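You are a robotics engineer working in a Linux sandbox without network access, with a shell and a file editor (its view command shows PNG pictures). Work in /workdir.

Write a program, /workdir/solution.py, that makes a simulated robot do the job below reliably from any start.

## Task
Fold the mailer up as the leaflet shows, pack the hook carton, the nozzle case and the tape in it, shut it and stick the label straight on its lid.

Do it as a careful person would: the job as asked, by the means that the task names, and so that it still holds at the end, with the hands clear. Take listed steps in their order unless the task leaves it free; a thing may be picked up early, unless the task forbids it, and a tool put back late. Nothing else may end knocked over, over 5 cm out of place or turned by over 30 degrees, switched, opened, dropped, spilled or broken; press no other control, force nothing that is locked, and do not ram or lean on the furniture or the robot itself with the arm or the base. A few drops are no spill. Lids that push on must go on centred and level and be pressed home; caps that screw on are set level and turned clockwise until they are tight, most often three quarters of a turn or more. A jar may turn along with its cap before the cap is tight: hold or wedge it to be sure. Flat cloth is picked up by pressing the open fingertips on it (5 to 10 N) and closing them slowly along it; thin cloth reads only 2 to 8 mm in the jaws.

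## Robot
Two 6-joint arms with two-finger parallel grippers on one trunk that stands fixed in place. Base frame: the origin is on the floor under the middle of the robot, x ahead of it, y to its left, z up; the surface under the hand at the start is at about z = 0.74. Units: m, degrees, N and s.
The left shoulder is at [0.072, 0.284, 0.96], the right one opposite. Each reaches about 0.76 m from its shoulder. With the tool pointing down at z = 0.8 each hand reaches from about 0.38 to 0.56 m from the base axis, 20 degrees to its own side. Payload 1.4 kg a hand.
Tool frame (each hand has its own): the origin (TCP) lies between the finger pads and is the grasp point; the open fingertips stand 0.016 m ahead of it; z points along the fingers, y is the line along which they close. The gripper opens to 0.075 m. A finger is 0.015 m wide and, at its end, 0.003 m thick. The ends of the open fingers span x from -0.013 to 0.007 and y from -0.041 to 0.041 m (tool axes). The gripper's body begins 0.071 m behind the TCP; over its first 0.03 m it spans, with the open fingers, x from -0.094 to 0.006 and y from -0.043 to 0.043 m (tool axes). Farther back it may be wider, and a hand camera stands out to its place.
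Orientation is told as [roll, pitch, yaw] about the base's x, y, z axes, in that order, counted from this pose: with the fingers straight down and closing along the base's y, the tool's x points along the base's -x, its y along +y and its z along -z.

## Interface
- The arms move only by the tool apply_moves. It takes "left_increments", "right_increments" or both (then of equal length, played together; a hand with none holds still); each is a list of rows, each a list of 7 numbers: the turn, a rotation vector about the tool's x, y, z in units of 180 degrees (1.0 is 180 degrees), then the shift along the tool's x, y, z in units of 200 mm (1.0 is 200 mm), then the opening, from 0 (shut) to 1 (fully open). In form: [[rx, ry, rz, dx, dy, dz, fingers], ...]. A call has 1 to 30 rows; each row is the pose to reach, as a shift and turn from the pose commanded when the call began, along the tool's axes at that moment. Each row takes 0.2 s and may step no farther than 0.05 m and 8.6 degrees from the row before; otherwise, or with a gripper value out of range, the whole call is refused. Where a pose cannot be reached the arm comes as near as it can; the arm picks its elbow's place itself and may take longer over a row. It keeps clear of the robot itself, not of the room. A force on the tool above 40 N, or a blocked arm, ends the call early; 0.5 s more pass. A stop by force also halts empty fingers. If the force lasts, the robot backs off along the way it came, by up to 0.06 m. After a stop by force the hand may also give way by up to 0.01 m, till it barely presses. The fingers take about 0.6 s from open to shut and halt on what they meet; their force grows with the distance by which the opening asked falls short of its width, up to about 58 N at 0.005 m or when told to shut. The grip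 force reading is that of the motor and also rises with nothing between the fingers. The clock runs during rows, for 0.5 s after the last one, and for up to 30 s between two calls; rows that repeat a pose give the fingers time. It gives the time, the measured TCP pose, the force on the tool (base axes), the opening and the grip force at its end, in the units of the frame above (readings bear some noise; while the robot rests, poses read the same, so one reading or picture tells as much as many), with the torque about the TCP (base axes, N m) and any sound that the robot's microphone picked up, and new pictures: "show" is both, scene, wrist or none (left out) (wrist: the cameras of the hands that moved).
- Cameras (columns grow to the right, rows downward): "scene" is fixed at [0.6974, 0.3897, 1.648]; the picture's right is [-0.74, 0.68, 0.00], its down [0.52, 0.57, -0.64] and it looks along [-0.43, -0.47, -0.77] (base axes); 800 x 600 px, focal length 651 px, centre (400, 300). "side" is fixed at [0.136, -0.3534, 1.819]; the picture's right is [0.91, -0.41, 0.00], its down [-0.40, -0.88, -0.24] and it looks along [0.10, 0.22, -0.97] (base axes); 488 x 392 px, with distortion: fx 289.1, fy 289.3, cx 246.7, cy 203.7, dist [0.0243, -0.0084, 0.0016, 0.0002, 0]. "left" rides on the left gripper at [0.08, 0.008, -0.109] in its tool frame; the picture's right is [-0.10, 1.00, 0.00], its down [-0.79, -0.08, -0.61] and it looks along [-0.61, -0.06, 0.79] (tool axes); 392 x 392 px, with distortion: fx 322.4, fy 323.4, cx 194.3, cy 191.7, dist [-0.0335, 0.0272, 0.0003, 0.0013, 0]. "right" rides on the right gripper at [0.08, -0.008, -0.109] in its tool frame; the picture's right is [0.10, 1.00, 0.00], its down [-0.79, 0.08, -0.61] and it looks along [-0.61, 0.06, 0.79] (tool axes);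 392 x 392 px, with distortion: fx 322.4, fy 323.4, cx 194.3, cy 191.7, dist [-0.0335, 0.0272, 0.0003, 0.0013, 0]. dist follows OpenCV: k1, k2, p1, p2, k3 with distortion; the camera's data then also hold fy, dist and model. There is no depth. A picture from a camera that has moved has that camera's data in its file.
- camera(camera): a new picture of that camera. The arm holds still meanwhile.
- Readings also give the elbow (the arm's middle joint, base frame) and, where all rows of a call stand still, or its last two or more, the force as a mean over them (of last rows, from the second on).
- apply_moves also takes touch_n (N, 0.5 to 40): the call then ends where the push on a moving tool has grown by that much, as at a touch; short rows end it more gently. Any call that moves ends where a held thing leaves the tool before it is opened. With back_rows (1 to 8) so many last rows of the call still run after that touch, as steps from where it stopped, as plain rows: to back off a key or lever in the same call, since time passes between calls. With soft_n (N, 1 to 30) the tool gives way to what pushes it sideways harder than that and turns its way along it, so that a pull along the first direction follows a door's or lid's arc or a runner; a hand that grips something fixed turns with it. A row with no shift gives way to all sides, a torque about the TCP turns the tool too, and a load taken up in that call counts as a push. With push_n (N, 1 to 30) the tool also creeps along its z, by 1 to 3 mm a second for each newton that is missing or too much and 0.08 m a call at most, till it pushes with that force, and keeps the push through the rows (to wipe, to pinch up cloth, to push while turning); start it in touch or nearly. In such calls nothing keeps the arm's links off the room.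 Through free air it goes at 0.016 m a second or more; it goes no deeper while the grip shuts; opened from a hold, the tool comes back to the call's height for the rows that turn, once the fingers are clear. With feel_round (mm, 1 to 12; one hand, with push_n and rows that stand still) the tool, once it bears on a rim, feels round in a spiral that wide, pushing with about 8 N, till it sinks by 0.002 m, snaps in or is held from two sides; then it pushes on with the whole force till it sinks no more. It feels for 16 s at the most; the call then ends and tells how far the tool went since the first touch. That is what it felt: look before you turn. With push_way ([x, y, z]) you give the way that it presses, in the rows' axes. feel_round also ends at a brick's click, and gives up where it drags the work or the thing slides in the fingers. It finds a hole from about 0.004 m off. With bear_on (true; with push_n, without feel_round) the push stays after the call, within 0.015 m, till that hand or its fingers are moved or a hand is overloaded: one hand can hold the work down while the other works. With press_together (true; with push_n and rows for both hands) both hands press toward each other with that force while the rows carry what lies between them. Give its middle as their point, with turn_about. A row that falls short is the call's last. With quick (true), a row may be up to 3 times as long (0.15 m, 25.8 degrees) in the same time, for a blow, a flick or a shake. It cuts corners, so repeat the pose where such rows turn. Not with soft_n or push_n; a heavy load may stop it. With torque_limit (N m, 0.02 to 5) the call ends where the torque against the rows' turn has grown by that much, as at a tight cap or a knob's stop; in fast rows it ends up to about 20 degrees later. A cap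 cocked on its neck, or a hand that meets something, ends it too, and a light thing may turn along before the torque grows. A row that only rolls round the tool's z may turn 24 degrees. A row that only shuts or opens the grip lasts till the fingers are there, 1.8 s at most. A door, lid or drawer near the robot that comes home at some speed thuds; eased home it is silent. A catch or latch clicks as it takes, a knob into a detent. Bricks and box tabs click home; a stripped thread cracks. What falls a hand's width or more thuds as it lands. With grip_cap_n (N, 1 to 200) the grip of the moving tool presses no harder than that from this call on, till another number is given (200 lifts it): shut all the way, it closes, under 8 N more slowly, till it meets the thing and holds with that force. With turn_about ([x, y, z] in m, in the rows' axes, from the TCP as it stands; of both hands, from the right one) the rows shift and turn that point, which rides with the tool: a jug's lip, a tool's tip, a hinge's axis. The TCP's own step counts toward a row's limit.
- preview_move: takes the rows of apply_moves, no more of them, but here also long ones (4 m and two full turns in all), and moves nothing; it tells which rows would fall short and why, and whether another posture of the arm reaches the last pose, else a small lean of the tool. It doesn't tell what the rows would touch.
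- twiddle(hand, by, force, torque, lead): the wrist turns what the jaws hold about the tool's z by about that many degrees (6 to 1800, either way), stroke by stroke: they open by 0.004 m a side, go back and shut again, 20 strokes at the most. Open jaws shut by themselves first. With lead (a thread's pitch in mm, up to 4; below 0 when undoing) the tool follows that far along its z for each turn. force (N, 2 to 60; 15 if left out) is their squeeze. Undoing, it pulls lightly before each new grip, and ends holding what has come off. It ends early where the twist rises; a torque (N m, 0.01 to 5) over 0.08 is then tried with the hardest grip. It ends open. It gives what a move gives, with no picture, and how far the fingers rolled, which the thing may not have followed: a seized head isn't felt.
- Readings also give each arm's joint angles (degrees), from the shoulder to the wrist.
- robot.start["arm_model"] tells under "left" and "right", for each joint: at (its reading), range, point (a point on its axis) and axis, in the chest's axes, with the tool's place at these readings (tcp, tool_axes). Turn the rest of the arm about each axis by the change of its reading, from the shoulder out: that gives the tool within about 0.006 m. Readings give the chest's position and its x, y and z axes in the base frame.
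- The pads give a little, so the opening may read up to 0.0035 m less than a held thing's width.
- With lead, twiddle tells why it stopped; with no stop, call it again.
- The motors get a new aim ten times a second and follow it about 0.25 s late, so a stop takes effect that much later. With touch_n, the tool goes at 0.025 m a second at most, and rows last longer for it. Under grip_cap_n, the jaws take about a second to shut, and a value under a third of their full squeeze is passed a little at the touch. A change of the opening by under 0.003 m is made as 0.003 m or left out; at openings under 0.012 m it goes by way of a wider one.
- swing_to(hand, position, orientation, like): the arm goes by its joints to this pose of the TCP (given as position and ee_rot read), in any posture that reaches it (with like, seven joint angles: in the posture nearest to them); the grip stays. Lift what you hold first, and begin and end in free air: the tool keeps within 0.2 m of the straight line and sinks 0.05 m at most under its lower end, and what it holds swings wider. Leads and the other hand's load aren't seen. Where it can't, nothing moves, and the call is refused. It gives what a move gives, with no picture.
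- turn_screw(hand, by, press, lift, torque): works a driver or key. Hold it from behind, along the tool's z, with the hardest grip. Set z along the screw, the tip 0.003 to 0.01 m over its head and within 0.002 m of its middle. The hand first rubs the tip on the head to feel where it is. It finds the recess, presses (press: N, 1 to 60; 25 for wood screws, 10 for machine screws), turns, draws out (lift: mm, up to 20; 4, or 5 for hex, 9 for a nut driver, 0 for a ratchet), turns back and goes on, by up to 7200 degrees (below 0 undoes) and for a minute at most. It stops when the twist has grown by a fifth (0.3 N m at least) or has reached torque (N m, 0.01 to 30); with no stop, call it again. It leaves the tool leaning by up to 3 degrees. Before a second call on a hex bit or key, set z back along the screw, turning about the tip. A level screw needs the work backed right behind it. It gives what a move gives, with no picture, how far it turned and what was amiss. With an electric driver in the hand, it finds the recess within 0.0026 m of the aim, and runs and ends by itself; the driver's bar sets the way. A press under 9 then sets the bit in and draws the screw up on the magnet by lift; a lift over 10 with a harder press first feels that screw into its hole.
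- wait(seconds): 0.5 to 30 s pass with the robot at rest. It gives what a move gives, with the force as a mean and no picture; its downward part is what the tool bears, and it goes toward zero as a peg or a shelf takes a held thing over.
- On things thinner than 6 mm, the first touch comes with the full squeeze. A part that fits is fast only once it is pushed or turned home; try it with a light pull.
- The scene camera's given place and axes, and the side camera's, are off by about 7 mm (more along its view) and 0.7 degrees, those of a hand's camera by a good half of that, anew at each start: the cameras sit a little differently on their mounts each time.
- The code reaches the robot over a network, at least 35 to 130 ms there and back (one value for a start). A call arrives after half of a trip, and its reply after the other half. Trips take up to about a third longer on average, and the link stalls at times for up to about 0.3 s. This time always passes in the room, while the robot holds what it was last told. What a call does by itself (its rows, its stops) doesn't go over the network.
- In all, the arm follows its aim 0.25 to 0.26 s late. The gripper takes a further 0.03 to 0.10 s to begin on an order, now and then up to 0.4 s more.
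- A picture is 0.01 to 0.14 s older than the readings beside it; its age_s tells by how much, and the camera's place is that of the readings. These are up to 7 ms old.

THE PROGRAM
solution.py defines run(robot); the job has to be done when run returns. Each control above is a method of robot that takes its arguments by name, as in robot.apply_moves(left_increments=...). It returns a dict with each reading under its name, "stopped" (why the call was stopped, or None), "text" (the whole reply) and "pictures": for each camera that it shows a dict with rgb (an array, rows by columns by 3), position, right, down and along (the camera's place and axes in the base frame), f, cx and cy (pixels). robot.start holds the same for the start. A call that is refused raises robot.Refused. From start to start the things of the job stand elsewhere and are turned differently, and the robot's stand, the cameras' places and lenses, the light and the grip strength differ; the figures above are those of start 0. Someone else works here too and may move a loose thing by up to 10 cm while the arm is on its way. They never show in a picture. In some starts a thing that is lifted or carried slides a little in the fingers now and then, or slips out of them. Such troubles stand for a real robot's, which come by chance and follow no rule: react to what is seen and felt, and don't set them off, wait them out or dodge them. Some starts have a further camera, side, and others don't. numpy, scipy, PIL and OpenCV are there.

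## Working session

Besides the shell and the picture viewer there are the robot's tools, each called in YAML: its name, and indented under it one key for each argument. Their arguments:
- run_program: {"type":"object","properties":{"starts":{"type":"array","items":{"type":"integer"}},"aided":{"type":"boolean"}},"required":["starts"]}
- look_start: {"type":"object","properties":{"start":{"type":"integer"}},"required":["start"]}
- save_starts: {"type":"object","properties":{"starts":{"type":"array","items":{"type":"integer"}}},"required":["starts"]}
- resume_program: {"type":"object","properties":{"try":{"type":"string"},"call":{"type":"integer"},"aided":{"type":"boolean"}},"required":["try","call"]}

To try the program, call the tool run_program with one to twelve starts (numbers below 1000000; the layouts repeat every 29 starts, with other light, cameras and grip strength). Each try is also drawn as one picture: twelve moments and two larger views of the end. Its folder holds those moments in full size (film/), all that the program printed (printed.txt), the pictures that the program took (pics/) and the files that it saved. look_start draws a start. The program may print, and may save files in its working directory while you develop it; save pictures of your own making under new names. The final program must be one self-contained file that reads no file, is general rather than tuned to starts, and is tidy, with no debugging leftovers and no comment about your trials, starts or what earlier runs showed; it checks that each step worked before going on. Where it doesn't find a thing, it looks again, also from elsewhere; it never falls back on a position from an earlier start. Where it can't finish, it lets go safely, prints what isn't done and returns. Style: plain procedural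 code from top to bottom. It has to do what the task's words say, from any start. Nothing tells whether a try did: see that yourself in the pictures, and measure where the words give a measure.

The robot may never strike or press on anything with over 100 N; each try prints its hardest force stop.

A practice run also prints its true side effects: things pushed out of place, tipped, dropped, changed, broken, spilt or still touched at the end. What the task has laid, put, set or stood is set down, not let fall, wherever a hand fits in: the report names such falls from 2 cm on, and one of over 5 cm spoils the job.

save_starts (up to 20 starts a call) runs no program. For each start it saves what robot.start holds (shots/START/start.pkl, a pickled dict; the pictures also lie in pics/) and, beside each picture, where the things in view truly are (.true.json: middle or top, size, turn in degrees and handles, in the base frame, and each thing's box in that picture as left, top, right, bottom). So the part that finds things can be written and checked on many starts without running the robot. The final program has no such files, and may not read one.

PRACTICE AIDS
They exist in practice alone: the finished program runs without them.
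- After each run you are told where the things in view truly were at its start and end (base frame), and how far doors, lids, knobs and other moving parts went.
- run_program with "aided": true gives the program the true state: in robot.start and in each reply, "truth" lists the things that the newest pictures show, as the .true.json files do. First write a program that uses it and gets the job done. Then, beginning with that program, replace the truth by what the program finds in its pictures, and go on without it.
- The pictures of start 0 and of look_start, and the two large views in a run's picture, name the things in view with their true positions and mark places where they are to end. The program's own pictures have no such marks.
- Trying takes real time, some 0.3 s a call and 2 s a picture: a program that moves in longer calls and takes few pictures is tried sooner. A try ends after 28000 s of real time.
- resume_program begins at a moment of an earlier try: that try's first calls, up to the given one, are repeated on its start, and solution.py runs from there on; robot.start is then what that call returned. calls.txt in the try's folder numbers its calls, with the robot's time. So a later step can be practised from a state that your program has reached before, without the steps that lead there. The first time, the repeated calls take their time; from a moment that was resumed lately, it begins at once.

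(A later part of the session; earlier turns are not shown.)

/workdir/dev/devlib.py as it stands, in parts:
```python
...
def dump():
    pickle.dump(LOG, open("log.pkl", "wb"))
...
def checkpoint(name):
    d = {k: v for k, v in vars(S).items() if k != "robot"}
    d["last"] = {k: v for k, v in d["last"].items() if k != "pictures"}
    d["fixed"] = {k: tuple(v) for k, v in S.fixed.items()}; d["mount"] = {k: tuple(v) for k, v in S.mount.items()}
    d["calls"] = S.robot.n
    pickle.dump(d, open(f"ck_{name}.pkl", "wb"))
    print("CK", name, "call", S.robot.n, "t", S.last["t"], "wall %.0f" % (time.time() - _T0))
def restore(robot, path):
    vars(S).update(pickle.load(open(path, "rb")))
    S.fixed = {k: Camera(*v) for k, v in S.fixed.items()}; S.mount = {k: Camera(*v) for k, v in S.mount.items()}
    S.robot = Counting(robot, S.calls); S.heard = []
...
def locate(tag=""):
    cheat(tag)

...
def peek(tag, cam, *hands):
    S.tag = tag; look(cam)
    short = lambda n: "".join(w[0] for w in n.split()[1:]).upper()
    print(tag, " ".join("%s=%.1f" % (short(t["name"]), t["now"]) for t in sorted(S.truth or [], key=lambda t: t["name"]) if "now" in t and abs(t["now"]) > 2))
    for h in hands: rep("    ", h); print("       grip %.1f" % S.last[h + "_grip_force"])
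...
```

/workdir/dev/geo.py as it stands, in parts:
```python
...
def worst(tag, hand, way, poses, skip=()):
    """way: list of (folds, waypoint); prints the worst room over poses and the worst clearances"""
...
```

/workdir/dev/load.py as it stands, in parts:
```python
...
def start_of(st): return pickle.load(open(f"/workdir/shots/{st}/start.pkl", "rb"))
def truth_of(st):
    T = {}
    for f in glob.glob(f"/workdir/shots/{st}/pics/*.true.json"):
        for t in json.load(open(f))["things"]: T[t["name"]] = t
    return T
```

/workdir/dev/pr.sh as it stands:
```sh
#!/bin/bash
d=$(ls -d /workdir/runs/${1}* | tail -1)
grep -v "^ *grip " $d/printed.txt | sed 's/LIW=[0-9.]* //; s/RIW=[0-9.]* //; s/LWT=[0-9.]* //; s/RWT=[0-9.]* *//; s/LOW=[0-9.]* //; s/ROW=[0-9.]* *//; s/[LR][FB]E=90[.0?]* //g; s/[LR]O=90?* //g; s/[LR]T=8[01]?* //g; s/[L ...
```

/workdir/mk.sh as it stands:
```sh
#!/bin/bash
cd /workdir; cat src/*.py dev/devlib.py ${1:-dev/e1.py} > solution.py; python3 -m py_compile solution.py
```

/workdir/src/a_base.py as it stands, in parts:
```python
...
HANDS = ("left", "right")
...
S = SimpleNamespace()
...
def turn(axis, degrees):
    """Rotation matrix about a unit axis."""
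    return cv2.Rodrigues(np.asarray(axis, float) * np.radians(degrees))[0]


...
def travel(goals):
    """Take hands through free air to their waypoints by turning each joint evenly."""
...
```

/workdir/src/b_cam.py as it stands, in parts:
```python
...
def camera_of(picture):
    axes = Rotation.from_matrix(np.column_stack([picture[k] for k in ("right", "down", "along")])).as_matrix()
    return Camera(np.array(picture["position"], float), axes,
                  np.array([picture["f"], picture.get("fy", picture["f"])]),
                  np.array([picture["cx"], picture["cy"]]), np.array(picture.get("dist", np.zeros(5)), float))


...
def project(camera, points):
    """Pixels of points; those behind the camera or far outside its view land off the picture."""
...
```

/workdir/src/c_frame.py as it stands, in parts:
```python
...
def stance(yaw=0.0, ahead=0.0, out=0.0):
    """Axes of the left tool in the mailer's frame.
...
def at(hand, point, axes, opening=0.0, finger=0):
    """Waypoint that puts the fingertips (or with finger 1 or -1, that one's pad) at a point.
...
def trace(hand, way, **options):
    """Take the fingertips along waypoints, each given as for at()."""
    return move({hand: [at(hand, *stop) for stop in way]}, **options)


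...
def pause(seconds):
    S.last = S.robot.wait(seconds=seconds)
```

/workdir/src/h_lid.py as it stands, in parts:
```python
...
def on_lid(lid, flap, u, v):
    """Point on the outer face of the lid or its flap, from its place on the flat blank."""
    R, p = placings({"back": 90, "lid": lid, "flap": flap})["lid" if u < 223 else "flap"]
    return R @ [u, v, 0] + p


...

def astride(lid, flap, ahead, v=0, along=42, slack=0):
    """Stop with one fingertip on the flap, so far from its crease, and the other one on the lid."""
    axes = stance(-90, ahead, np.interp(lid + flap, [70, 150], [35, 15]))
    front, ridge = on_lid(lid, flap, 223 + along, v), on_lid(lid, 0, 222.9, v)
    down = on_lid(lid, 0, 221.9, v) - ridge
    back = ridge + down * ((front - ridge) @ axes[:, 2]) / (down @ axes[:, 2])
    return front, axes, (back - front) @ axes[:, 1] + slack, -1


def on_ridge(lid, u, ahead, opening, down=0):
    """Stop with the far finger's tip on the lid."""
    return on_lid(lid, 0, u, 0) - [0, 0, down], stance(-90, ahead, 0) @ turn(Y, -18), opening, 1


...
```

resume_program:
  try: "098_start28"
  call: 439
  aided: true

```text
start 28: the program ran to its end; ended at 565 s after 22 calls; force stops 0; side effects: none; picture: runs/099_start28/film.png
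truly, at the start (base frame, m): mailer middle [0.33, 0.002, 0.741], turned -86.0 degrees; hook carton middle [0.574, -0.285, 0.752], turned -83.0 degrees; mailer inside top [0.334, 0.002, 0.743], turned -86.0 degrees; nozzle case middle [0.494, -0.289, 0.752], turned -93.0 degrees; tape middle [0.414, -0.293, 0.752], turned 93.0 degrees; label middle [0.349, 0.374, 0.815], turned -88.0 degrees; mailer left outer wall middle [0.321, 0.127, 0.741], turned to -0.0 degrees (shut 90.0, open 0.0); mailer left wall top middle [0.319, 0.163, 0.741], turned to 0.0 degrees (shut 90.0, open 0.0); mailer left back ear middle [0.407, 0.121, 0.741], turned to 0.0 degrees (shut 90.0, open 0.0); mailer left front ear middle [0.237, 0.109, 0.741], turned to -0.0 degrees (shut 90.0, open 0.0); mailer left inner wall middle [0.316, 0.198, 0.741], turned to 0.0 degrees (shut 90.0, open 0.0); mailer back wall middle [0.416, 0.007, 0.741], turned to -0.0 degrees (shut 90.0, open 0.0); mailer front wall middle [0.244, -0.004, 0.741], turned to 0.0 degrees (shut 90.0, open 0.0); mailer left lid wing middle [0.494, 0.119, 0.741], turned to 0.0 degrees (shut 90.0, open 0.0); mailer lid middle [0.501, 0.013, 0.741], turned to -0.0 degrees (shut 90.0, open 0.0); mailer right outer wall middle [0.338, -0.124, 0.741], turned to -0.0 degrees (shut 90.0, open 0.0)
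truly, at the end (base frame, m): label middle [0.349, 0.374, 0.815], turned -88.0 degrees; mailer tuck flap middle [0.371, -0.029, 0.812], turned to 104.2 degrees (shut 90.0, open 0.0); mailer lid middle [0.423, -0.028, 0.824], turned to 69.3 degrees (shut 90.0, open 0.0); mailer front wall middle [0.365, -0.029, 0.774], turned to 89.5 degrees (shut 90.0, open 0.0); mailer right wall top middle [0.422, -0.118, 0.807], turned to 81.6 degrees (shut 90.0, open 0.0); mailer left lid wing middle [0.413, 0.054, 0.801], turned to 88.7 degrees (shut 90.0, open 0.0); mailer right front ear middle [0.391, -0.119, 0.773], turned to 89.5 degrees (shut 90.0, open 0.0); mailer left wall top middle [0.417, 0.062, 0.807], turned to 79.9 degrees (shut 90.0, open 0.0); mailer right inner wall middle [0.421, -0.114, 0.776], turned to 97.7 degrees (shut 90.0, open 0.0); mailer right outer wall middle [0.422, -0.121, 0.774], turned to 89.6 degrees (shut 90.0, open 0.0); mailer left front ear middle [0.387, 0.061, 0.773], turned to 89.5 degrees (shut 90.0, open 0.0); mailer back wall middle [0.473, -0.027, 0.774], turned to 91.2 degrees (shut 90.0, open 0.0); mailer left inner wall middle [0.417, 0.058, 0.776], turned to 99.4 degrees (shut 90.0, open 0.0); mailer left outer wall middle [0.417, 0.065, 0.774], turned to 89.7 degrees (shut 90.0, open 0.0); label feeder middle [0.386, 0.375, 0.777], turned -88.0 degrees; order tray middle [0.494, -0.289, 0.746], turned -87.0 degrees
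truly, parts that move: mailer left outer wall turns from 90 (shut) to 0 (open) degrees: -0 at the start, -0 to 89.7 on the way, 89.7 at the end; mailer left wall top turns from 90 (shut) to 0 (open) degrees: 0 at the start, 0 to 79.9 on the way, 79.9 at the end; mailer left back ear turns from 90 (shut) to 0 (open) degrees: 0 at the start, 0 to 0 on the way, 0 at the end; mailer left front ear turns from 90 (shut) to 0 (open) degrees: -0 at the start, -0 to 89.5 on the way, 89.5 at the end; mailer left inner wall turns from 90 (shut) to 0 (open) degrees: 0 at the start, 0 to 99.4 on the way, 99.4 at the end; mailer back wall turns from 90 (shut) to 0 (open) degrees: -0 at the start, -0 to 91.2 on the way, 91.2 at the end; mailer front wall turns from 90 (shut) to 0 (open) degrees: 0 at the start, 0 to 89.5 on the way, 89.5 at the end; mailer left lid wing turns from 90 (shut) to 0 (open) degrees: 0 at the start, 0 to 89.1 on the way, 88.7 at the end
d5 BW=91.2 FW=89.4 LLW=89.1 LWT=79.9 L=91.2 RFE=89.5 RIW=97.7 RLW=89.1 RWT=81.6 TF=101.4
     r tip [-44.2   5.3  64.6] lag [8.7 5.3 4.1] rot [ 1.1 -2.3  0.1] F [-0.3 -0.9  2.6] op 45.3 
       grip 0.2
d8 BW=91.2 FW=89.4 LLW=89.1 LWT=79.9 L=91.5 RFE=89.5 RIW=97.7 RLW=89.1 RWT=81.6 TF=101.4
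     r tip [-44.1   5.1  63.2] lag [8.8 5.1 5.6] rot [ 1.  -2.3  0.1] F [-0.6 -1.5  7.9] op 45.3 
       grip 0.4
d11 BW=91.2 FW=89.4 LLW=89.1 LWT=79.9 L=91.5 RFE=89.5 RIW=97.7 RLW=89.1 RWT=81.6 TF=101.4
     r tip [-44.2   4.9  62.7] lag [8.7 4.9 8.1] rot [ 1.  -2.3  0.1] F [-0.3 -0.2 12.9] op 45.0 
       grip 0.1
d14 BW=91.2 FW=89.4 LLW=89.1 LWT=79.9 L=91.5 RFE=89.5 RIW=97.7 RLW=89.1 RWT=81.6 TF=101.4
     r tip [-44.2   4.7  61.8] lag [ 8.7  4.7 10.2] rot [ 1.  -2.3  0.1] F [-1.5 -0.7 18.1] op 45.0 
       grip 0.0
d2 BW=91.2 FW=89.5 LLW=89.1 LWT=79.9 L=91.4 RFE=89.5 RIW=97.7 RLW=89.1 RWT=81.6 TF=101.3
     r tip [-46.1   4.   65.5] lag [6.9 4.  2. ] rot [ 0.9 -1.9  0.2] F [ 0.7  1.4 -0.6] op 45.3 
       grip 0.2
d-3 FW=89.5 LLW=89.0 LWT=79.9 L=89.0 RFE=89.5 RIW=97.7 RLW=89.0 ROW=89.6 RWT=81.6 TF=101.3
     r tip [-49.3   1.8  68.6] lag [3.6 1.8 0. ] rot [ 0.4 -1.1 -0. ] F [-0.1  0.  -1.7] op 45.3 
       grip 0.2
d-8 FW=89.5 LLW=89.0 LWT=79.9 L=85.3 RFE=89.5 RIW=97.7 RLW=89.0 ROW=89.6 RWT=81.6 TF=101.3
     r tip [-50.7   1.3  73.4] lag [ 2.2  1.3 -0.1] rot [ 0.2 -0.8 -0. ] F [ 1.1 -0.4 -0.2] op 45.3 
       grip 0.4
d-15 FW=89.5 LLW=88.9 LWT=79.9 L=80.0 RFE=89.5 RIW=97.7 RLW=88.9 ROW=89.6 RWT=81.6 TF=101.3
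     r tip [-50.4   1.5  80.9] lag [2.5 1.5 0.4] rot [ 0.3 -0.8 -0. ] F [ 1.6 -0.2 -1. ] op 45.3 
       grip 1.0
d-40 FW=89.5 LLW=88.7 LWT=79.9 L=69.3 RFE=89.5 RIW=97.7 RLW=88.7 ROW=89.6 RWT=81.6 TF=104.2
     r tip [-52.4   0.8 104.3] lag [ 0.6  0.8 -1.2] rot [ 0.1 -0.3 -0.1] F [-0.1 -0.3 -1.5] op 45.3 
       grip 0.2
shut t565 moved [-5.   1.1] 0 tilt 0 LFE=90? LO=90 LT=80 LI=99? RFE=90 RO=90 RT=82 RI=98 back=91 lid=69 flap=104 RBE=90? RW=89 front=90 LBE=90? LW=89
   hook carton [ 4.9 53.9 11. ] yaw -5 tilt 0
   nozzle case [ 3.1  7.9 11. ] yaw -4 tilt 0
   tape [  5.1 -49.1  11. ] yaw -88 tilt 0
CK n call 461 t 565.1 wall 100
```

```bash
cd /workdir && cat > dev/e3.py <<'EOF'
def run(robot):
    restore(robot, "/workdir/runs/098_start28/ck_m.pkl")
    hand = "right"
    trace(hand, [on_ridge(*s) for s in ((67, 197, 48, 14, 4), (68, 200, 30, 30, 4), (70, 203, 12, 45, 4), (80, 203, 5, 45, 4), (90, 203, 5, 45, 8))], step=0.008, swing=5)
    for k in range(3): pause(30)
    for d in (2, -3, -8, -15, -25):
        trace(hand, [on_ridge(90, 203, 5, 45, d)], step=0.008); peek("d%d" % d, "scene")
    trace(hand, [on_ridge(90, 203, 5, 45, -80)], step=0.008); peek("off", "scene")
    pause(10); peek("10 s", "scene")
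    trace(hand, [on_ridge(90, 203, 5, 45, 8)], step=0.008); peek("again", "scene")
    trace(hand, [on_ridge(90, 203, 5, 45, -80)], step=0.045); peek("fast", "scene")
    dump()
EOF
./mk.sh dev/e3.py; dev/pr.sh 097 | tail -40;  dev/pr.sh 098 | head -16
```

```text
 t513 moved [0. 0.] 0 tilt 0 RT=82 back=90 lid=-10? flap=78? RW=84 front=90 LW=84
free t525 moved [-4.7 -0.1] 0 tilt 0 RT=82 back=90 lid=-10 flap=78 RW=84 front=90 LW=84?
CK l call 419 t 524.8 wall 22
-2 90 BW=90.1 FW=89.5 LLW=83.7 L=-3.9 RLW=83.6 TF=95.8
 r tip [ 41.2 0.4 174.2] lag [0.1 0.4 2.1] rot [ 0.9 -0.4 0.2] F [4.3 1.4 1.8] op 49.8 
1 102 BW=90.4 FW=89.5 LLW=83.7 RLW=83.6 TF=105.0
 r tip [ 32.9 0.7 162.1] lag [-0.1 0.7 2.7] rot [ 1. -0.2 0. ] F [-3.5 -2.3 0.3] op 46.8 
8 112 BW=90.8 FW=89.5 LLW=83.7 L=5.6 RLW=83.6 TF=113.7
 r tip [ 24.3 1.8 150.5] lag [0.8 1.8 3.7] rot [ 0.9 -0.4 0. ] F [ 0.9 -0.3 3.1] op 42.9 
20 112 BW=91.2 FW=89.5 LLW=83.7 L=15.9 RLW=83.6 TF=118.5
 r tip [ 10.3 2.1 137.5] lag [1.9 2.1 1.9] rot [ 1. -0.6 0.2] F [3.2 1. 2.7] op 44.1 
35 112 BW=91.2 FW=89.5 LLW=85.1 L=24.4 RLW=84.2 TF=123.9
 r tip [ 0.4 2.2 123.9] lag [6.6 2.2 5. ] rot [ 1. -1.3 0.2] F [3.4 1.9 3.1] op 46.2 
47 119 BW=91.2 FW=89.5 LLW=87.6 L=36.6 RFE=89.5 RLW=87.7 TF=129.4
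 r tip [ -6.2 2.3 107.3] lag [5.3 2.3 4.8] rot [ 0.7 -1.5 0.3] F [1.5 1.9 3.4] op 46.2 
55 119 BW=91.2 FW=89.5 LLW=88.0 L=41.9 RFE=89.5 RLW=88.0 TF=132.0
 r tip [-7.2 2.9 98. ] lag [7.1 2.9 6.1] rot [ 0.6 -1.9 0.2] F [2.4 2.6 3.7] op 47.4 
62 119 BW=91.2 FW=89.5 LLW=88.0 L=41.8 RFE=89.5 RLW=88.0 TF=129.8
 r tip [-5.9 3.4 91. ] lag [8.5 3.4 9. ] rot [ 0.6 -2.5 -0.1] F [ 0.1 -1. 5.6] op 52.8 
CK m call 437 t 541.6 wall 51
67 BW=91.2 FW=89.5 LLW=86.6 L=29.2 RFE=89.5 RLW=86.2 TF=125.4
 r tip [-41.7 4.6 104.4] lag [12.3 4.6 3.2] rot [ 0.7 -3. 0.1] F [3.8 0.5 3.2] op 58.2 
90 BW=91.2 FW=89.5 LLW=88.2 L=46.7 RLW=88.2 TF=137.7
 r tip [-41.1 6.1 79.2] lag [22.4 6.1 11.7] rot [ 0.8 -5.9 0.3] F [ 2.2 -2.5 13.1] op 58.2 
pressed BW=91.2 FW=89.5 LLW=88.2 L=46.7 RLW=88.2 TF=137.6
 r tip [-41.1 6.1 79.2] lag [22.4 6.1 11.7] rot [ 0.8 -5.9 0.3] F [ 2.2 -2.5 13.1] op 58.2 
STOP stopped in row 4 (right hand): the held thing left the tool; the comma
shut t548 moved [-56. -6.6] 0 tilt 3 RT=82 back=90 lid=13 flap=117 RW=84 front=90 LW=84
CK n call 446 t 547.7 wall 70
 t513 moved [0. 0.] 0 tilt 0 RT=82 back=90 lid=-10? flap=78? RW=84 front=90 LW=84
free t524 moved [-5.7 1.9] 1 tilt 0 RT=82 back=90 lid=-10 flap=78 RW=84 front=90 LW=84?
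CK l call 419 t 524.4 wall 24
-2 90 BW=90.1 FW=89.5 LLW=83.7 L=-3.6 RLW=83.6 TF=96.6
 r tip [ 41.1 0.7 173.1] lag [-0.2 0.7 0.9] rot [ 0.6 -0.3 0.2] F [2.7 0.2 2. ] op 49.8 
1 102 BW=90.4 FW=89.5 LLW=83.7 RLW=83.6 TF=105.6
 r tip [ 33.4 1. 161.7] lag [0.3 1. 2.3] rot [ 0.9 -0.5 0.1] F [-4.6 -3.5 0.1] op 46.8 
8 115 BW=90.8 FW=89.5 LLW=83.7 L=6.0 RLW=83.6 TF=116.4
 r tip [ 24.6 2. 149. ] lag [0.6 2. 3.3] rot [ 0.9 -0.4 0.3] F [-3.2 -2.1 1.9] op 41.7 
10 140 BW=91.1 FW=89.5 LLW=83.7 L=10.9 RLW=83.6 TF=139.9
 r tip [ 25.9 1. 140.8] lag [-3.8 1. 2.4] rot [ 0.6 0.8 -0.1] F [-2.7 -0.7 3.2] op 25.8 
pinched BW=91.1 FW=89.5 LLW=83.7 L=5.9 RLW=83.6 TF=172.0
 r tip [ 40.6 1.1 141.4] lag [-1.8 1.1 0.8] rot [ 0.3 0.5 -0.2] F [1.1 2. 1.5] op 6.3 
25 BW=91.0 FW=89.5 LLW=83.7 L=21.8 RLW=83.6 TF=172.0
 r tip [ 21.7 -0.4 134.1] lag [-1.7 -0.4 3.1] rot [ 0.2 0.1 -0.3] F [0.4 1.5 9.2] op 6.3 
40 BW=91.2 FW=89.5 LLW=87.7 L=37.1 RFE=89.5 RLW=87.8 TF=172.0
```

resume_program:
  try: "098_start28"
  call: 439
  aided: true

```text
start 28: the program ran to its end; ended at 659 s after 22 calls; force stops 0; side effects: none; picture: runs/100_start28/film.png
truly, at the start (base frame, m): mailer middle [0.33, 0.002, 0.741], turned -86.0 degrees; hook carton middle [0.574, -0.285, 0.752], turned -83.0 degrees; mailer inside top [0.334, 0.002, 0.743], turned -86.0 degrees; nozzle case middle [0.494, -0.289, 0.752], turned -93.0 degrees; tape middle [0.414, -0.293, 0.752], turned 93.0 degrees; label middle [0.349, 0.374, 0.815], turned -88.0 degrees; mailer left outer wall middle [0.321, 0.127, 0.741], turned to -0.0 degrees (shut 90.0, open 0.0); mailer left wall top middle [0.319, 0.163, 0.741], turned to 0.0 degrees (shut 90.0, open 0.0); mailer left back ear middle [0.407, 0.121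, 0.741], turned to 0.0 degrees (shut 90.0, open 0.0); mailer left front ear middle [0.237, 0.109, 0.741], turned to -0.0 degrees (shut 90.0, open 0.0); mailer left inner wall middle [0.316, 0.198, 0.741], turned to 0.0 degrees (shut 90.0, open 0.0); mailer back wall middle [0.416, 0.007, 0.741], turned to -0.0 degrees (shut 90.0, open 0.0); mailer front wall middle [0.244, -0.004, 0.741], turned to 0.0 degrees (shut 90.0, open 0.0); mailer left lid wing middle [0.494, 0.119, 0.741], turned to 0.0 degrees (shut 90.0, open 0.0); mailer lid middle [0.501, 0.013, 0.741], turned to -0.0 degrees (shut 90.0, open 0.0); mailer right outer wall middle [0.338, -0.124, 0.741], turned to -0.0 degrees (shut 90.0, open 0.0)
truly, at the end (base frame, m): mailer inside top [0.424, -0.027, 0.743], turned -89.0 degrees; nozzle case middle [0.422, -0.02, 0.751], turned -4.0 degrees; label middle [0.349, 0.374, 0.815], turned -88.0 degrees; mailer tuck flap middle [0.372, -0.029, 0.815], turned to 104.7 degrees (shut 90.0, open 0.0); mailer lid middle [0.424, -0.027, 0.825], turned to 67.8 degrees (shut 90.0, open 0.0); mailer front wall middle [0.366, -0.029, 0.774], turned to 89.4 degrees (shut 90.0, open 0.0); mailer right wall top middle [0.422, -0.118, 0.807], turned to 81.6 degrees (shut 90.0, open 0.0); mailer left lid wing middle [0.413, 0.055, 0.803], turned to 88.6 degrees (shut 90.0, open 0.0); mailer left wall top middle [0.418, 0.063, 0.807], turned to 79.9 degrees (shut 90.0, open 0.0); mailer left front ear middle [0.388, 0.062, 0.773], turned to 89.5 degrees (shut 90.0, open 0.0); mailer right outer wall middle [0.422, -0.121, 0.774], turned to 89.6 degrees (shut 90.0, open 0.0); mailer left inner wall middle [0.418, 0.059, 0.776], turned to 99.4 degrees (shut 90.0, open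 0.0); mailer back wall middle [0.473, -0.026, 0.774], turned to 91.1 degrees (shut 90.0, open 0.0); mailer left outer wall middle [0.418, 0.066, 0.774], turned to 89.7 degrees (shut 90.0, open 0.0); label feeder middle [0.386, 0.375, 0.777], turned -88.0 degrees; order tray middle [0.494, -0.289, 0.746], turned -87.0 degrees
truly, parts that move: mailer left outer wall turns from 90 (shut) to 0 (open) degrees: -0 at the start, -0 to 89.7 on the way, 89.7 at the end; mailer left wall top turns from 90 (shut) to 0 (open) degrees: 0 at the start, 0 to 79.9 on the way, 79.9 at the end; mailer left back ear turns from 90 (shut) to 0 (open) degrees: 0 at the start, 0 to 0 on the way, 0 at the end; mailer left front ear turns from 90 (shut) to 0 (open) degrees: -0 at the start, -0 to 89.5 on the way, 89.5 at the end; mailer left inner wall turns from 90 (shut) to 0 (open) degrees: 0 at the start, 0 to 99.4 on the way, 99.4 at the end; mailer back wall turns from 90 (shut) to 0 (open) degrees: -0 at the start, -0 to 91.2 on the way, 91.1 at the end; mailer front wall turns from 90 (shut) to 0 (open) degrees: 0 at the start, 0 to 89.5 on the way, 89.4 at the end; mailer left lid wing turns from 90 (shut) to 0 (open) degrees: 0 at the start, 0 to 89.1 on the way, 88.6 at the end
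d2 BW=91.2 FW=89.5 LIW=99.4 LLW=89.1 LWT=79.9 L=91.3 RIW=97.7 ROW=89.6 RWT=81.6 TF=101.3
d-3 BW=91.2 FW=89.5 LIW=99.4 LLW=89.1 LWT=79.9 L=90.2 RIW=97.7 ROW=89.6 RWT=81.6 TF=101.3
d-8 BW=91.2 FW=89.5 LIW=99.4 LLW=89.1 LWT=79.9 L=90.2 RIW=97.7 ROW=89.6 RWT=81.6 TF=101.3
d-15 BW=91.2 FW=89.5 LIW=99.4 LLW=89.1 LWT=79.9 L=90.2 RIW=97.7 ROW=89.6 RWT=81.6 TF=101.3
d-25 BW=91.2 FW=89.5 LIW=99.4 LLW=89.1 LWT=79.9 L=90.2 RIW=97.7 ROW=89.6 RWT=81.6 TF=101.3
off BW=91.2 FW=89.5 LIW=99.4 LLW=89.1 LWT=79.9 L=90.2 RIW=97.7 ROW=89.6 RWT=81.6 TF=101.3
10 s BW=91.2 FW=89.5 LIW=99.4 LLW=89.1 LWT=79.9 L=90.2 RIW=97.7 ROW=89.6 RWT=81.6 TF=101.3
again BW=91.2 FW=89.5 LIW=99.4 LLW=89.1 LWT=79.9 L=91.5 RIW=97.7 ROW=89.6 RWT=81.6 TF=101.3
fast BW=91.1 FW=89.4 LIW=99.4 LLW=88.6 LOW=89.7 LWT=79.9 L=67.8 ROW=89.6 RWT=81.6 TF=104.7
```

```bash
cd /workdir && cat > dev/e3.py <<'EOF'
def run(robot):
    restore(robot, "/workdir/runs/098_start28/ck_m.pkl")
    hand = "right"
    trace(hand, [on_ridge(*s) for s in ((67, 197, 48, 14, 4), (68, 200, 30, 30, 4), (70, 203, 12, 45, 4), (80, 203, 5, 45, 4), (90, 203, 5, 45, 8))], step=0.008, swing=5)
    for n, w in enumerate((30, 30, 60, 90, 120)):
        for k in range(w // 30): pause(30)
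        trace(hand, [on_ridge(90, 203, 5, 45, -10)], step=0.003); peek("slow %d" % n, "scene")
        trace(hand, [on_ridge(90, 203, 5, 45, 8)], step=0.008)
        trace(hand, [on_ridge(90, 203, 5, 45, -50)], step=0.045); peek("fast %d" % n, "scene")
        trace(hand, [on_ridge(90, 203, 5, 45, 8)], step=0.008)
        print("wall", time.time() - _T0, S.last["t"])
    dump()
EOF
./mk.sh dev/e3.py
```

```text
(no output)
```

resume_program:
  try: "098_start28"
  call: 439
  aided: true

```text
start 28: the program ran to its end; ended at 914 s after 42 calls; force stops 0; side effects: order box lid is still touched; picture: runs/101_start28/film.png
truly, at the start (base frame, m): mailer middle [0.33, 0.002, 0.741], turned -86.0 degrees; hook carton middle [0.574, -0.285, 0.752], turned -83.0 degrees; mailer inside top [0.334, 0.002, 0.743], turned -86.0 degrees; nozzle case middle [0.494, -0.289, 0.752], turned -93.0 degrees; tape middle [0.414, -0.293, 0.752], turned 93.0 degrees; label middle [0.349, 0.374, 0.815], turned -88.0 degrees; mailer left outer wall middle [0.321, 0.127, 0.741], turned to -0.0 degrees (shut 90.0, open 0.0); mailer left wall top middle [0.319, 0.163, 0.741], turned to 0.0 degrees (shut 90.0, open 0.0); mailer left back ear middle [0.407, 0.121, 0.741], turned to 0.0 degrees (shut 90.0, open 0.0); mailer left front ear middle [0.237, 0.109, 0.741], turned to -0.0 degrees (shut 90.0, open 0.0); mailer left inner wall middle [0.316, 0.198, 0.741], turned to 0.0 degrees (shut 90.0, open 0.0); mailer back wall middle [0.416, 0.007, 0.741], turned to -0.0 degrees (shut 90.0, open 0.0); mailer front wall middle [0.244, -0.004, 0.741], turned to 0.0 degrees (shut 90.0, open 0.0); mailer left lid wing middle [0.494, 0.119, 0.741], turned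 to 0.0 degrees (shut 90.0, open 0.0); mailer lid middle [0.501, 0.013, 0.741], turned to -0.0 degrees (shut 90.0, open 0.0); mailer right outer wall middle [0.338, -0.124, 0.741], turned to -0.0 degrees (shut 90.0, open 0.0)
truly, at the end (base frame, m): mailer inside top [0.425, -0.027, 0.743], turned -89.0 degrees; nozzle case middle [0.423, -0.02, 0.751], turned -4.0 degrees; label middle [0.349, 0.374, 0.815], turned -88.0 degrees; mailer front wall middle [0.367, -0.028, 0.774], turned to 89.5 degrees (shut 90.0, open 0.0); mailer tuck flap middle [0.376, -0.028, 0.773], turned to 101.3 degrees (shut 90.0, open 0.0); mailer lid middle [0.422, -0.027, 0.804], turned to 91.5 degrees (shut 90.0, open 0.0); mailer right wall top middle [0.423, -0.117, 0.807], turned to 81.7 degrees (shut 90.0, open 0.0); mailer right inner wall middle [0.423, -0.113, 0.776], turned to 97.6 degrees (shut 90.0, open 0.0); mailer right outer wall middle [0.423, -0.12, 0.774], turned to 89.6 degrees (shut 90.0, open 0.0); mailer left front ear middle [0.389, 0.063, 0.773], turned to 89.5 degrees (shut 90.0, open 0.0); mailer left wall top middle [0.42, 0.063, 0.807], turned to 79.9 degrees (shut 90.0, open 0.0); mailer left lid wing middle [0.421, 0.055, 0.78], turned to 89.1 degrees (shut 90.0, open 0.0); mailer back wall middle [0.475, -0.026, 0.774], turned to 91.2 degrees (shut 90.0, open 0.0); mailer left inner wall middle [0.42, 0.059, 0.776], turned to 99.3 degrees (shut 90.0, open 0.0); mailer left outer wall middle [0.42, 0.067, 0.774], turned to 89.7 degrees (shut 90.0, open 0.0); label feeder middle [0.386, 0.375, 0.777], turned -88.0 degrees
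truly, parts that move: mailer left outer wall turns from 90 (shut) to 0 (open) degrees: -0 at the start, -0 to 89.7 on the way, 89.7 at the end; mailer left wall top turns from 90 (shut) to 0 (open) degrees: 0 at the start, 0 to 79.9 on the way, 79.9 at the end; mailer left back ear turns from 90 (shut) to 0 (open) degrees: 0 at the start, 0 to 0 on the way, 0 at the end; mailer left front ear turns from 90 (shut) to 0 (open) degrees: -0 at the start, -0 to 89.5 on the way, 89.5 at the end; mailer left inner wall turns from 90 (shut) to 0 (open) degrees: 0 at the start, 0 to 99.4 on the way, 99.3 at the end; mailer back wall turns from 90 (shut) to 0 (open) degrees: -0 at the start, -0 to 91.2 on the way, 91.2 at the end; mailer front wall turns from 90 (shut) to 0 (open) degrees: 0 at the start, 0 to 89.5 on the way, 89.5 at the end; mailer left lid wing turns from 90 (shut) to 0 (open) degrees: 0 at the start, 0 to 89.1 on the way, 89.1 at the end
slow 0 BW=91.2 FW=89.5 LIW=99.4 LLW=89.1 LWT=79.9 L=89.4 RIW=97.7 ROW=89.6 RWT=81.6 TF=101.3
fast 0 BW=91.2 FW=89.4 LIW=99.4 LLW=88.7 LOW=89.7 LWT=79.9 L=68.2 ROW=89.6 RWT=81.6 TF=104.6
wall 66.93685507774353 582.9
slow 1 BW=91.2 FW=89.5 LIW=99.4 LLW=89.0 LWT=79.9 L=84.9 RIW=97.7 ROW=89.6 RWT=81.6 TF=101.3
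fast 1 BW=91.2 FW=89.4 LIW=99.4 LLW=88.6 LOW=89.7 LWT=79.9 L=67.2 ROW=89.6 RWT=81.6 TF=104.9
wall 123.77432584762573 619.8
slow 2 BW=91.1 FW=89.5 LIW=99.4 LLW=89.0 LWT=79.9 L=84.0 RIW=97.7 ROW=89.6 RWT=81.6 TF=101.3
fast 2 BW=91.2 FW=89.5 LIW=99.4 LLW=88.6 LOW=89.7 LWT=79.9 L=66.6 ROW=89.6 RWT=81.6 TF=105.1
wall 227.7180199623108 687.4
slow 3 BW=91.2 FW=89.5 LIW=99.4 LLW=89.0 LWT=79.9 L=83.8 RIW=97.6 ROW=89.6 RWT=81.7 TF=101.3
fast 3 BW=91.2 FW=89.4 LIW=99.4 LLW=88.6 LOW=89.7 LWT=79.9 L=67.9 ROW=89.6 RWT=81.7 TF=104.6
wall 368.4731307029724 785.5
slow 4 BW=91.2 FW=89.5 LIW=99.3 LLW=89.0 LWT=79.9 L=83.8 RIW=97.6 ROW=89.6 RWT=81.7 TF=101.3
fast 4 BW=91.2 FW=89.5 LIW=99.3 LLW=88.6 LOW=89.7 LWT=79.9 L=67.6 ROW=89.6 RWT=81.7 TF=104.8
wall 559.2335040569305 914.2
```

```bash
cd /workdir && python3 - <<'EOF'
s = open("src/h_lid.py").read()
i = s.index("def astride")
s = s[:i] + '''def astride(lid, flap, ahead, along=42, slack=0):
    """Stop with the near fingertip on the flap, so far from its crease, and the far finger on the lid."""
    axes = stance(-90, ahead, 0) @ turn(Y, -np.interp(lid + flap, [70, 150], [35, 15]))
    front, ridge = on_lid(lid, flap, 223 + along, 0), on_lid(lid, 0, 222.9, 0)
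    down = on_lid(lid, 0, 221.9, 0) - ridge
    back = ridge + down * ((front - ridge) @ axes[:, 2]) / (down @ axes[:, 2]) * (ahead < lid)
    return front, axes, (back - front) @ axes[:, 1] + slack, -1


def on_ridge(lid, u, ahead, opening, down=0):
    """Stop with the far finger's tip on the lid."""
    return on_lid(lid, 0, u, 0) - [0, 0, down], stance(-90, ahead, 0) @ turn(Y, -15), opening, 1


def shut_lid(hand):
    """Hold the flap folded under between the jaws, swing the lid down, let the flap out and press the lid home."""
    lid = S.folds["back"] + S.folds["lid"] - 90
    point, *rest = astride(lid, S.folds["flap"], 0, slack=10)
    travel({hand: at(hand, point + [0, 110, 15], stance(-90, 0, 42), *rest[1:])})
    trace(hand, [(point + [0, 0, 12], *rest)], step=0.02)
    for state in ((lid + 8, 90, -3, 42, 7), (lid + 12, 102, -6, 42, 4), (8, 115, -3), (14, 118, 20), (27, 118, 34), (40, 118, 46), (52, 118, 52), (63, 118, 52, 38)):
        trace(hand, [astride(*state)], step=0.008, swing=5)
        peek("%d %d" % state[:2], "scene", hand)
    checkpoint("m")
    for state in ((68, 203, 30, 45, 2), (72, 203, 12, 45, 2), (90, 203, 5, 45, 6)):
        trace(hand, [on_ridge(*state)], step=0.008, swing=5)
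        peek("%d %d" % (state[0], state[2]), "scene", hand)
    pause(15)
    trace(hand, [on_ridge(90, 203, 5, 45, -12)], step=0.003)
    peek("slow", "scene")
    trace(hand, [on_ridge(90, 203, 5, 45, -70)], step=0.015)
'''
open("src/h_lid.py", "w").write(s)
EOF
cat > dev/t11.py <<'EOF'
exec(open("/workdir/dev/geo.py").read())
BOX = {"front": 90, "back": 90}
for h in HANDS: BOX.update({h + " outer": 90, h + " top": 81, h + " inner": 98, h + " front ear": 90, h + " back ear": 90, h + " wing": 88})
ST = ((-10, 62, 0, 42, 10), (-2, 90, -3, 42, 7), (2, 102, -6, 42, 4), (8, 115, -3), (14, 118, 20), (27, 118, 34), (40, 118, 46), (52, 118, 52), (63, 118, 52, 38))
for s in ST:
    w = astride(*s); print(s, w[0].round(), "op %.0f" % w[2], "depth %.0f" % ((w[0] - on_lid(s[0], 0, 222.9, 0)) @ w[1][:, 2]))
worst("tent", "right", [({**BOX, "lid": s[0], "flap": s[1]}, astride(*s)) for s in ST], [(0.42, -0.03, 0), (0.40, -0.03, 0), (0.40, 0.03, 0)], ("lid", "flap"))
EOF
cat dev/reach.py | head -5; cat dev/load.py; python3 dev/t11.py
cat > dev/e3.py <<'EOF'
def run(robot):
    restore(robot, "/workdir/runs/098_start28/ck_l.pkl")
    locate("free")
    shut_lid("right")
    locate("shut"); checkpoint("n")
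    dump()
EOF
./mk.sh dev/e3.py
```

```text
exec(open("/workdir/dev/load.py").read())
S.errors = {h: np.zeros(17) for h in HANDS}
POSES = []
for st in range(29):
    m = truth_of(st)["mailer"]; POSES.append(np.array([*m["centre"][:2], m["yaw"] + 90]))
import glob
exec("".join(open(f).read() for f in sorted(glob.glob("/workdir/src/*.py"))))
import pickle, json, sys, time
np.set_printoptions(precision=1, suppress=True, linewidth=200)
def start_of(st): return pickle.load(open(f"/workdir/shots/{st}/start.pkl", "rb"))
def truth_of(st):
    T = {}
    for f in glob.glob(f"/workdir/shots/{st}/pics/*.true.json"):
        for t in json.load(open(f))["things"]: T[t["name"]] = t
    return T
(-10, 62, 0, 42, 10) [ 40.   0. 196.] op 44 depth -22
(-2, 90, -3, 42, 7) [ 16.   0. 173.] op 51 depth -1
(2, 102, -6, 42, 4) [  9.   0. 162.] op 47 depth 12
(8, 115, -3) [  3.   0. 148.] op 41 depth 22
(14, 118, 20) [ -3.   0. 140.] op 41 depth 13
(27, 118, 34) [-19.   0. 126.] op 41 depth 13
(40, 118, 46) [-30.   0. 108.] op 41 depth 14
(52, 118, 52) [-37.   0.  89.] op 39 depth 18
(63, 118, 52, 38) [-40.   0.  75.] op 36 depth 22
tent     0 room  23 j4 (0.42, -0.03, 0) | 57 house/flap; 74 cam/flap; 79 finger/right wing
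tent     1 room  23 j4 (0.42, -0.03, 0) | 67 finger/right wing; 71 house/flap; 73 house/lid
tent     2 room  18 j4 (0.42, -0.03, 0) | 61 house/flap; 62 house/lid; 63 finger/right wing
tent     3 room  22 j4 (0.4, 0.03, 0) | 54 house/flap; 55 house/lid; 62 finger/right wing
tent     4 room  54 j4 (0.4, 0.03, 0) | 64 house/flap; 66 house/lid; 67 finger/right wing
tent     5 room  57 j3 (0.4, -0.03, 0) | 65 finger/front; 66 finger/left wing; 67 house/flap
tent     6 room  44 j3 (0.4, -0.03, 0) | 44 finger/front; 44 arm/body; 62 cyl/body
tent     7 room  38 j3 (0.4, -0.03, 0) | 11 arm/body; 21 cyl/body; 25 finger/front
tent     8 room  37 j3 (0.4, -0.03, 0) | 5 arm/body; 9 cyl/body; 11 finger/front
```

```bash
cd /workdir && sed -i 's/(40, 118, 46), (52, 118, 52), (63, 118, 52, 38))/(40, 118, 44), (52, 118, 46), (63, 118, 46, 38))/' src/h_lid.py && ./mk.sh dev/e3.py
```

```text
(no output)
```

resume_program:
  try: "098_start28"
  call: 419
  aided: true

```text
start 28: the program ran to its end; ended at 565 s after 32 calls; force stops 0; side effects: none; picture: runs/102_start28/film.png
truly, at the start (base frame, m): mailer middle [0.33, 0.002, 0.741], turned -86.0 degrees; hook carton middle [0.574, -0.285, 0.752], turned -83.0 degrees; mailer inside top [0.334, 0.002, 0.743], turned -86.0 degrees; nozzle case middle [0.494, -0.289, 0.752], turned -93.0 degrees; tape middle [0.414, -0.293, 0.752], turned 93.0 degrees; label middle [0.349, 0.374, 0.815], turned -88.0 degrees; mailer left outer wall middle [0.321, 0.127, 0.741], turned to -0.0 degrees (shut 90.0, open 0.0); mailer left wall top middle [0.319, 0.163, 0.741], turned to 0.0 degrees (shut 90.0, open 0.0); mailer left back ear middle [0.407, 0.121, 0.741], turned to 0.0 degrees (shut 90.0, open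 0.0); mailer left front ear middle [0.237, 0.109, 0.741], turned to -0.0 degrees (shut 90.0, open 0.0); mailer left inner wall middle [0.316, 0.198, 0.741], turned to 0.0 degrees (shut 90.0, open 0.0); mailer back wall middle [0.416, 0.007, 0.741], turned to -0.0 degrees (shut 90.0, open 0.0); mailer front wall middle [0.244, -0.004, 0.741], turned to 0.0 degrees (shut 90.0, open 0.0); mailer left lid wing middle [0.494, 0.119, 0.741], turned to 0.0 degrees (shut 90.0, open 0.0); mailer lid middle [0.501, 0.013, 0.741], turned to -0.0 degrees (shut 90.0, open 0.0); mailer right outer wall middle [0.338, -0.124, 0.741], turned to -0.0 degrees (shut 90.0, open 0.0)
truly, at the end (base frame, m): label middle [0.349, 0.374, 0.815], turned -88.0 degrees; mailer lid middle [0.423, -0.029, 0.804], turned to 91.3 degrees (shut 90.0, open 0.0); mailer front wall middle [0.368, -0.03, 0.774], turned to 89.2 degrees (shut 90.0, open 0.0); mailer tuck flap middle [0.371, -0.03, 0.773], turned to 88.3 degrees (shut 90.0, open 0.0); mailer right wall top middle [0.425, -0.119, 0.807], turned to 81.6 degrees (shut 90.0, open 0.0); mailer left wall top middle [0.42, 0.062, 0.807], turned to 79.9 degrees (shut 90.0, open 0.0); mailer right front ear middle [0.394, -0.119, 0.773], turned to 89.5 degrees (shut 90.0, open 0.0); mailer right inner wall middle [0.425, -0.115, 0.776], turned to 97.7 degrees (shut 90.0, open 0.0); mailer left lid wing middle [0.422, 0.054, 0.78], turned to 89.1 degrees (shut 90.0, open 0.0); mailer left front ear middle [0.39, 0.061, 0.773], turned to 89.5 degrees (shut 90.0, open 0.0); mailer right outer wall middle [0.425, -0.122, 0.774], turned to 89.6 degrees (shut 90.0, open 0.0); mailer left inner wall middle [0.42, 0.058, 0.776], turned to 99.4 degrees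 (shut 90.0, open 0.0); mailer back wall middle [0.476, -0.027, 0.774], turned to 91.2 degrees (shut 90.0, open 0.0); mailer left outer wall middle [0.42, 0.065, 0.774], turned to 89.7 degrees (shut 90.0, open 0.0); label feeder middle [0.386, 0.375, 0.777], turned -88.0 degrees; order tray middle [0.494, -0.289, 0.746], turned -87.0 degrees
truly, parts that move: mailer left outer wall turns from 90 (shut) to 0 (open) degrees: -0 at the start, -0 to 89.7 on the way, 89.7 at the end; mailer left wall top turns from 90 (shut) to 0 (open) degrees: 0 at the start, 0 to 79.9 on the way, 79.9 at the end; mailer left back ear turns from 90 (shut) to 0 (open) degrees: 0 at the start, 0 to 0 on the way, 0 at the end; mailer left front ear turns from 90 (shut) to 0 (open) degrees: -0 at the start, -0 to 89.5 on the way, 89.5 at the end; mailer left inner wall turns from 90 (shut) to 0 (open) degrees: 0 at the start, 0 to 99.4 on the way, 99.4 at the end; mailer back wall turns from 90 (shut) to 0 (open) degrees: -0 at the start, -0 to 91.2 on the way, 91.2 at the end; mailer front wall turns from 90 (shut) to 0 (open) degrees: 0 at the start, 0 to 89.5 on the way, 89.2 at the end; mailer left lid wing turns from 90 (shut) to 0 (open) degrees: 0 at the start, 0 to 89.1 on the way, 89.1 at the end
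] lag [-0.5  0.8  1.6] rot [ 0.8 -0.3  0.3] F [-6.8 -2.8 -2.1] op 49.8 
       grip 0.2
1 102 BW=90.3 FW=89.5 LLW=83.7 LWT=79.9 RIW=97.7 RLW=83.6 ROW=89.6 RWT=81.6 TF=106.8
     r tip [ 33.7   1.5 160.6] lag [0.6 1.5 1.2] rot [ 0.9 -0.4  0.1] F [-5.8 -4.  -0.7] op 46.8 
       grip 0.1
8 115 BW=90.7 FW=89.5 LLW=83.7 LWT=79.9 L=6.9 RIW=97.7 RLW=83.6 ROW=89.6 RWT=81.6 TF=118.1
     r tip [ 23.5   1.7 148.9] lag [-0.4  1.7  2.2] rot [0.9 0.  0.1] F [4.3 2.9 3. ] op 40.8 
       grip 0.7
14 118 BW=90.8 FW=89.5 LLW=83.7 LWT=79.9 L=11.9 RIW=97.7 RLW=83.6 ROW=89.6 RWT=81.6 TF=125.8
     r tip [ 14.4   0.6 146.9] lag [-1.4  0.6 -0.6] rot [ 0.6  0.7 -0.2] F [4.  2.4 0.1] op 41.1 
       grip 2.2
27 118 BW=91.2 FW=89.5 LLW=83.7 LWT=79.9 L=21.6 RIW=97.7 RLW=83.6 ROW=89.6 RWT=81.6 TF=128.4
     r tip [  0.2   0.9 139.9] lag [1.8 0.9 2.9] rot [ 0.7 -0.2 -0.1] F [ 3.9  2.4 -0.2] op 41.1 
       grip 1.4
40 118 BW=91.2 FW=89.5 LLW=87.3 LWT=79.9 L=33.5 RFE=89.5 RIW=97.7 RLW=87.3 ROW=89.6 RWT=81.6 TF=127.3
     r tip [-12.4   0.4 126.9] lag [3.3 0.4 5.2] rot [ 0.8 -0.9 -0.5] F [ 1.4 -2.   3.3] op 41.1 
       grip 1.6
52 118 BW=91.2 FW=89.5 LLW=88.1 LWT=79.9 L=45.9 RFE=89.5 RIW=97.7 RLW=88.1 ROW=89.6 RWT=81.6 TF=122.7
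     r tip [-20.6   1.7 108.7] lag [2.8 1.7 5.2] rot [ 0.7 -1.2 -0.4] F [-1.3 -1.   4. ] op 40.8 
       grip 1.4
63 118 BW=91.2 FW=89.5 LLW=88.4 LWT=79.9 L=56.1 RFE=89.5 RIW=97.7 RLW=88.4 ROW=89.6 RWT=81.6 TF=124.8
     r tip [-22.8   2.4  95.9] lag [4.2 2.4 7. ] rot [ 0.9 -1.6 -0.3] F [-1.5 -1.   3.7] op 36.6 
       grip 0.5
CK m call 439 t 541.2 wall 51
68 30 BW=91.2 FW=89.5 LLW=88.5 LWT=79.9 L=60.6 RFE=89.5 RIW=97.7 RLW=88.5 ROW=89.6 RWT=81.6 TF=106.5
     r tip [-35.    3.5  92.9] lag [8.3 3.5 7.1] rot [ 1.1 -2.4 -0.1] F [-0.2 -0.6  2.3] op 44.7 
       grip 0.9
72 12 BW=91.2 FW=89.5 LLW=88.6 LWT=79.9 L=67.1 RFE=89.5 RIW=97.7 RLW=88.6 ROW=89.6 RWT=81.6 TF=105.0
     r tip [-41.2   3.3  92.2] lag [6.7 3.3 5.4] rot [ 0.7 -2.   0.1] F [-2.1 -1.4  1.6] op 44.7 
       grip 0.9
90 5 BW=91.2 FW=89.2 LLW=89.1 LWT=79.9 L=91.4 RFE=89.5 RIW=97.7 RLW=89.1 ROW=89.6 RWT=81.6 TF=88.3
     r tip [-47.2   3.6  63.7] lag [5.7 3.6 4.2] rot [ 0.5 -1.8  0.1] F [-3.7 -2.5  4.6] op 44.7 
       grip 0.3
slow BW=91.2 FW=89.2 LLW=89.1 LWT=79.9 L=91.3 RFE=89.5 RIW=97.7 RLW=89.1 ROW=89.6 RWT=81.6 TF=88.3
shut t565 moved [-2.  0.] 1 tilt 0 LFE=90? LO=90 LT=80 LI=99? RFE=90 RO=90 RT=82 RI=98 back=91 lid=91 flap=88 RBE=90? RW=89 front=89 LBE=90? LW=89
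CK n call 451 t 564.6 wall 90
```

```bash
cd /workdir && python3 - <<'EOF'
exec(open("/workdir/dev/load.py").read())
ims = []
for st in (28, 0, 3, 7, 12, 21):
    T = truth_of(st); s = start_of(st); cam = camera_of(s["pictures"]["scene"])
    print(st, {k: T["label"][k] for k in T["label"] if k not in ("box",)}, {k: T["label feeder"][k] for k in T["label feeder"] if k in ("centre", "size", "yaw")} if "label feeder" in T else None)
    c = np.array(T["label"]["centre"]); q = project(cam, c); r = 75
    M = np.array([[250 / r, 0, 250 - q[0] * 250 / r], [0, 250 / r, 250 - q[1] * 250 / r]])
    ims.append(cv2.warpAffine(s["pictures"]["scene"]["rgb"][..., ::-1], M, (500, 500), flags=cv2.INTER_CUBIC))
cv2.imwrite("v/a.png", np.vstack([np.hstack(ims[:3]), np.hstack(ims[3:])]))
for st in range(29):
    T = truth_of(st); print(st, T["label"]["centre"], T["label"]["yaw"], T["label"].get("size"), end=" | ")
EOF
```

```text
28 {'name': 'label', 'centre': [0.349, 0.374, 0.815], 'size': [0.1, 0.091, 0.0], 'yaw': -88.0, 'tilt': 0, 'foot_top_z': [0.814, 0.816]} None
0 {'name': 'label', 'centre': [0.34, 0.284, 0.815], 'size': [0.1, 0.091, 0.0], 'yaw': -98.0, 'tilt': 0, 'foot_top_z': [0.814, 0.816]} None
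3 {'name': 'label', 'centre': [0.387, 0.372, 0.815], 'size': [0.1, 0.091, 0.0], 'yaw': -120.0, 'tilt': 0, 'foot_top_z': [0.814, 0.816]} {'centre': [0.419, 0.353, 0.777], 'size': [0.12, 0.118, 0.075], 'yaw': -120.0}
7 {'name': 'label', 'centre': [0.419, 0.359, 0.815], 'size': [0.1, 0.091, 0.0], 'yaw': -86.0, 'tilt': 0, 'foot_top_z': [0.814, 0.816]} {'centre': [0.457, 0.362, 0.777], 'size': [0.12, 0.118, 0.075], 'yaw': -86.0}
12 {'name': 'label', 'centre': [0.334, 0.3, 0.815], 'size': [0.1, 0.091, 0.0], 'yaw': -65.0, 'tilt': 0, 'foot_top_z': [0.814, 0.816]} None
21 {'name': 'label', 'centre': [0.331, 0.307, 0.815], 'size': [0.1, 0.091, 0.0], 'yaw': -122.0, 'tilt': 0, 'foot_top_z': [0.814, 0.816]} None
0 [0.34, 0.284, 0.815] -98.0 [0.1, 0.091, 0.0] | 1 [0.423, 0.315, 0.815] -117.0 [0.1, 0.091, 0.0] | 2 [0.363, 0.265, 0.815] -107.0 [0.1, 0.091, 0.0] | 3 [0.387, 0.372, 0.815] -120.0 [0.1, 0.091, 0.0] | 4 [0.286, 0.362, 0.815] -79.0 [0.1, 0.091, 0.0] | 5 [0.369, 0.402, 0.815] -99.0 [0.1, 0.091, 0.0] | 6 [0.386, 0.368, 0.815] -116.0 [0.1, 0.091, 0.0] | 7 [0.419, 0.359, 0.815] -86.0 [0.1, 0.091, 0.0] | 8 [0.407, 0.303, 0.815] -76.0 [0.1, 0.091, 0.0] | 9 [0.523, 0.37, 0.815] -92.0 [0.1, 0.091, 0.0] | 10 [0.461, 0.259, 0.815] -101.0 [0.1, 0.091, 0.0] | 11 [0.305, 0.425, 0.815] -92.0 [0.1, 0.091, 0.0] | 12 [0.334, 0.3, 0.815] -65.0 [0.1, 0.091, 0.0] | 13 [0.415, 0.241, 0.815] -89.0 [0.1, 0.091, 0.0] | 14 [0.444, 0.428, 0.815] -87.0 [0.1, 0.091, 0.0] | 15 [0.442, 0.261, 0.815] -93.0 [0.1, 0.091, 0.0] | 16 [0.538, 0.352, 0.815] -83.0 [0.1, 0.091, 0.0] | 17 [0.444, 0.465, 0.815] -111.0 [0.1, 0.091, 0.0] | 18 [0.45, 0.412, 0.815] -84.0 [0.1, 0.091, 0.0] | 19 [0.382, 0.388, 0.815] -98.0 [0.1, 0.091, 0.0] | 20 [0.33, 0.31, 0.815] -101.0 [0.1, 0.091, 0.0] | 21 [0.331, 0.307, 0.815] -122.0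 [0.1, 0.091, 0.0] | 22 [0.414, 0.471, 0.815] -95.0 [0.1, 0.091, 0.0] | 23 [0.335, 0.407, 0.815] -71.0 [0.1, 0.091, 0.0] | 24 [0.428, 0.386, 0.815] -114.0 [0.1, 0.091, 0.0] | 25 [0.37, 0.38, 0.815] -97.0 [0.1, 0.091, 0.0] | 26 [0.461, 0.378, 0.815] -75.0 [0.1, 0.091, 0.0] | 27 [0.332, 0.389, 0.815] -97.0 [0.1, 0.091, 0.0] | 28 [0.349, 0.374, 0.815] -88.0 [0.1, 0.091, 0.0] | 
```

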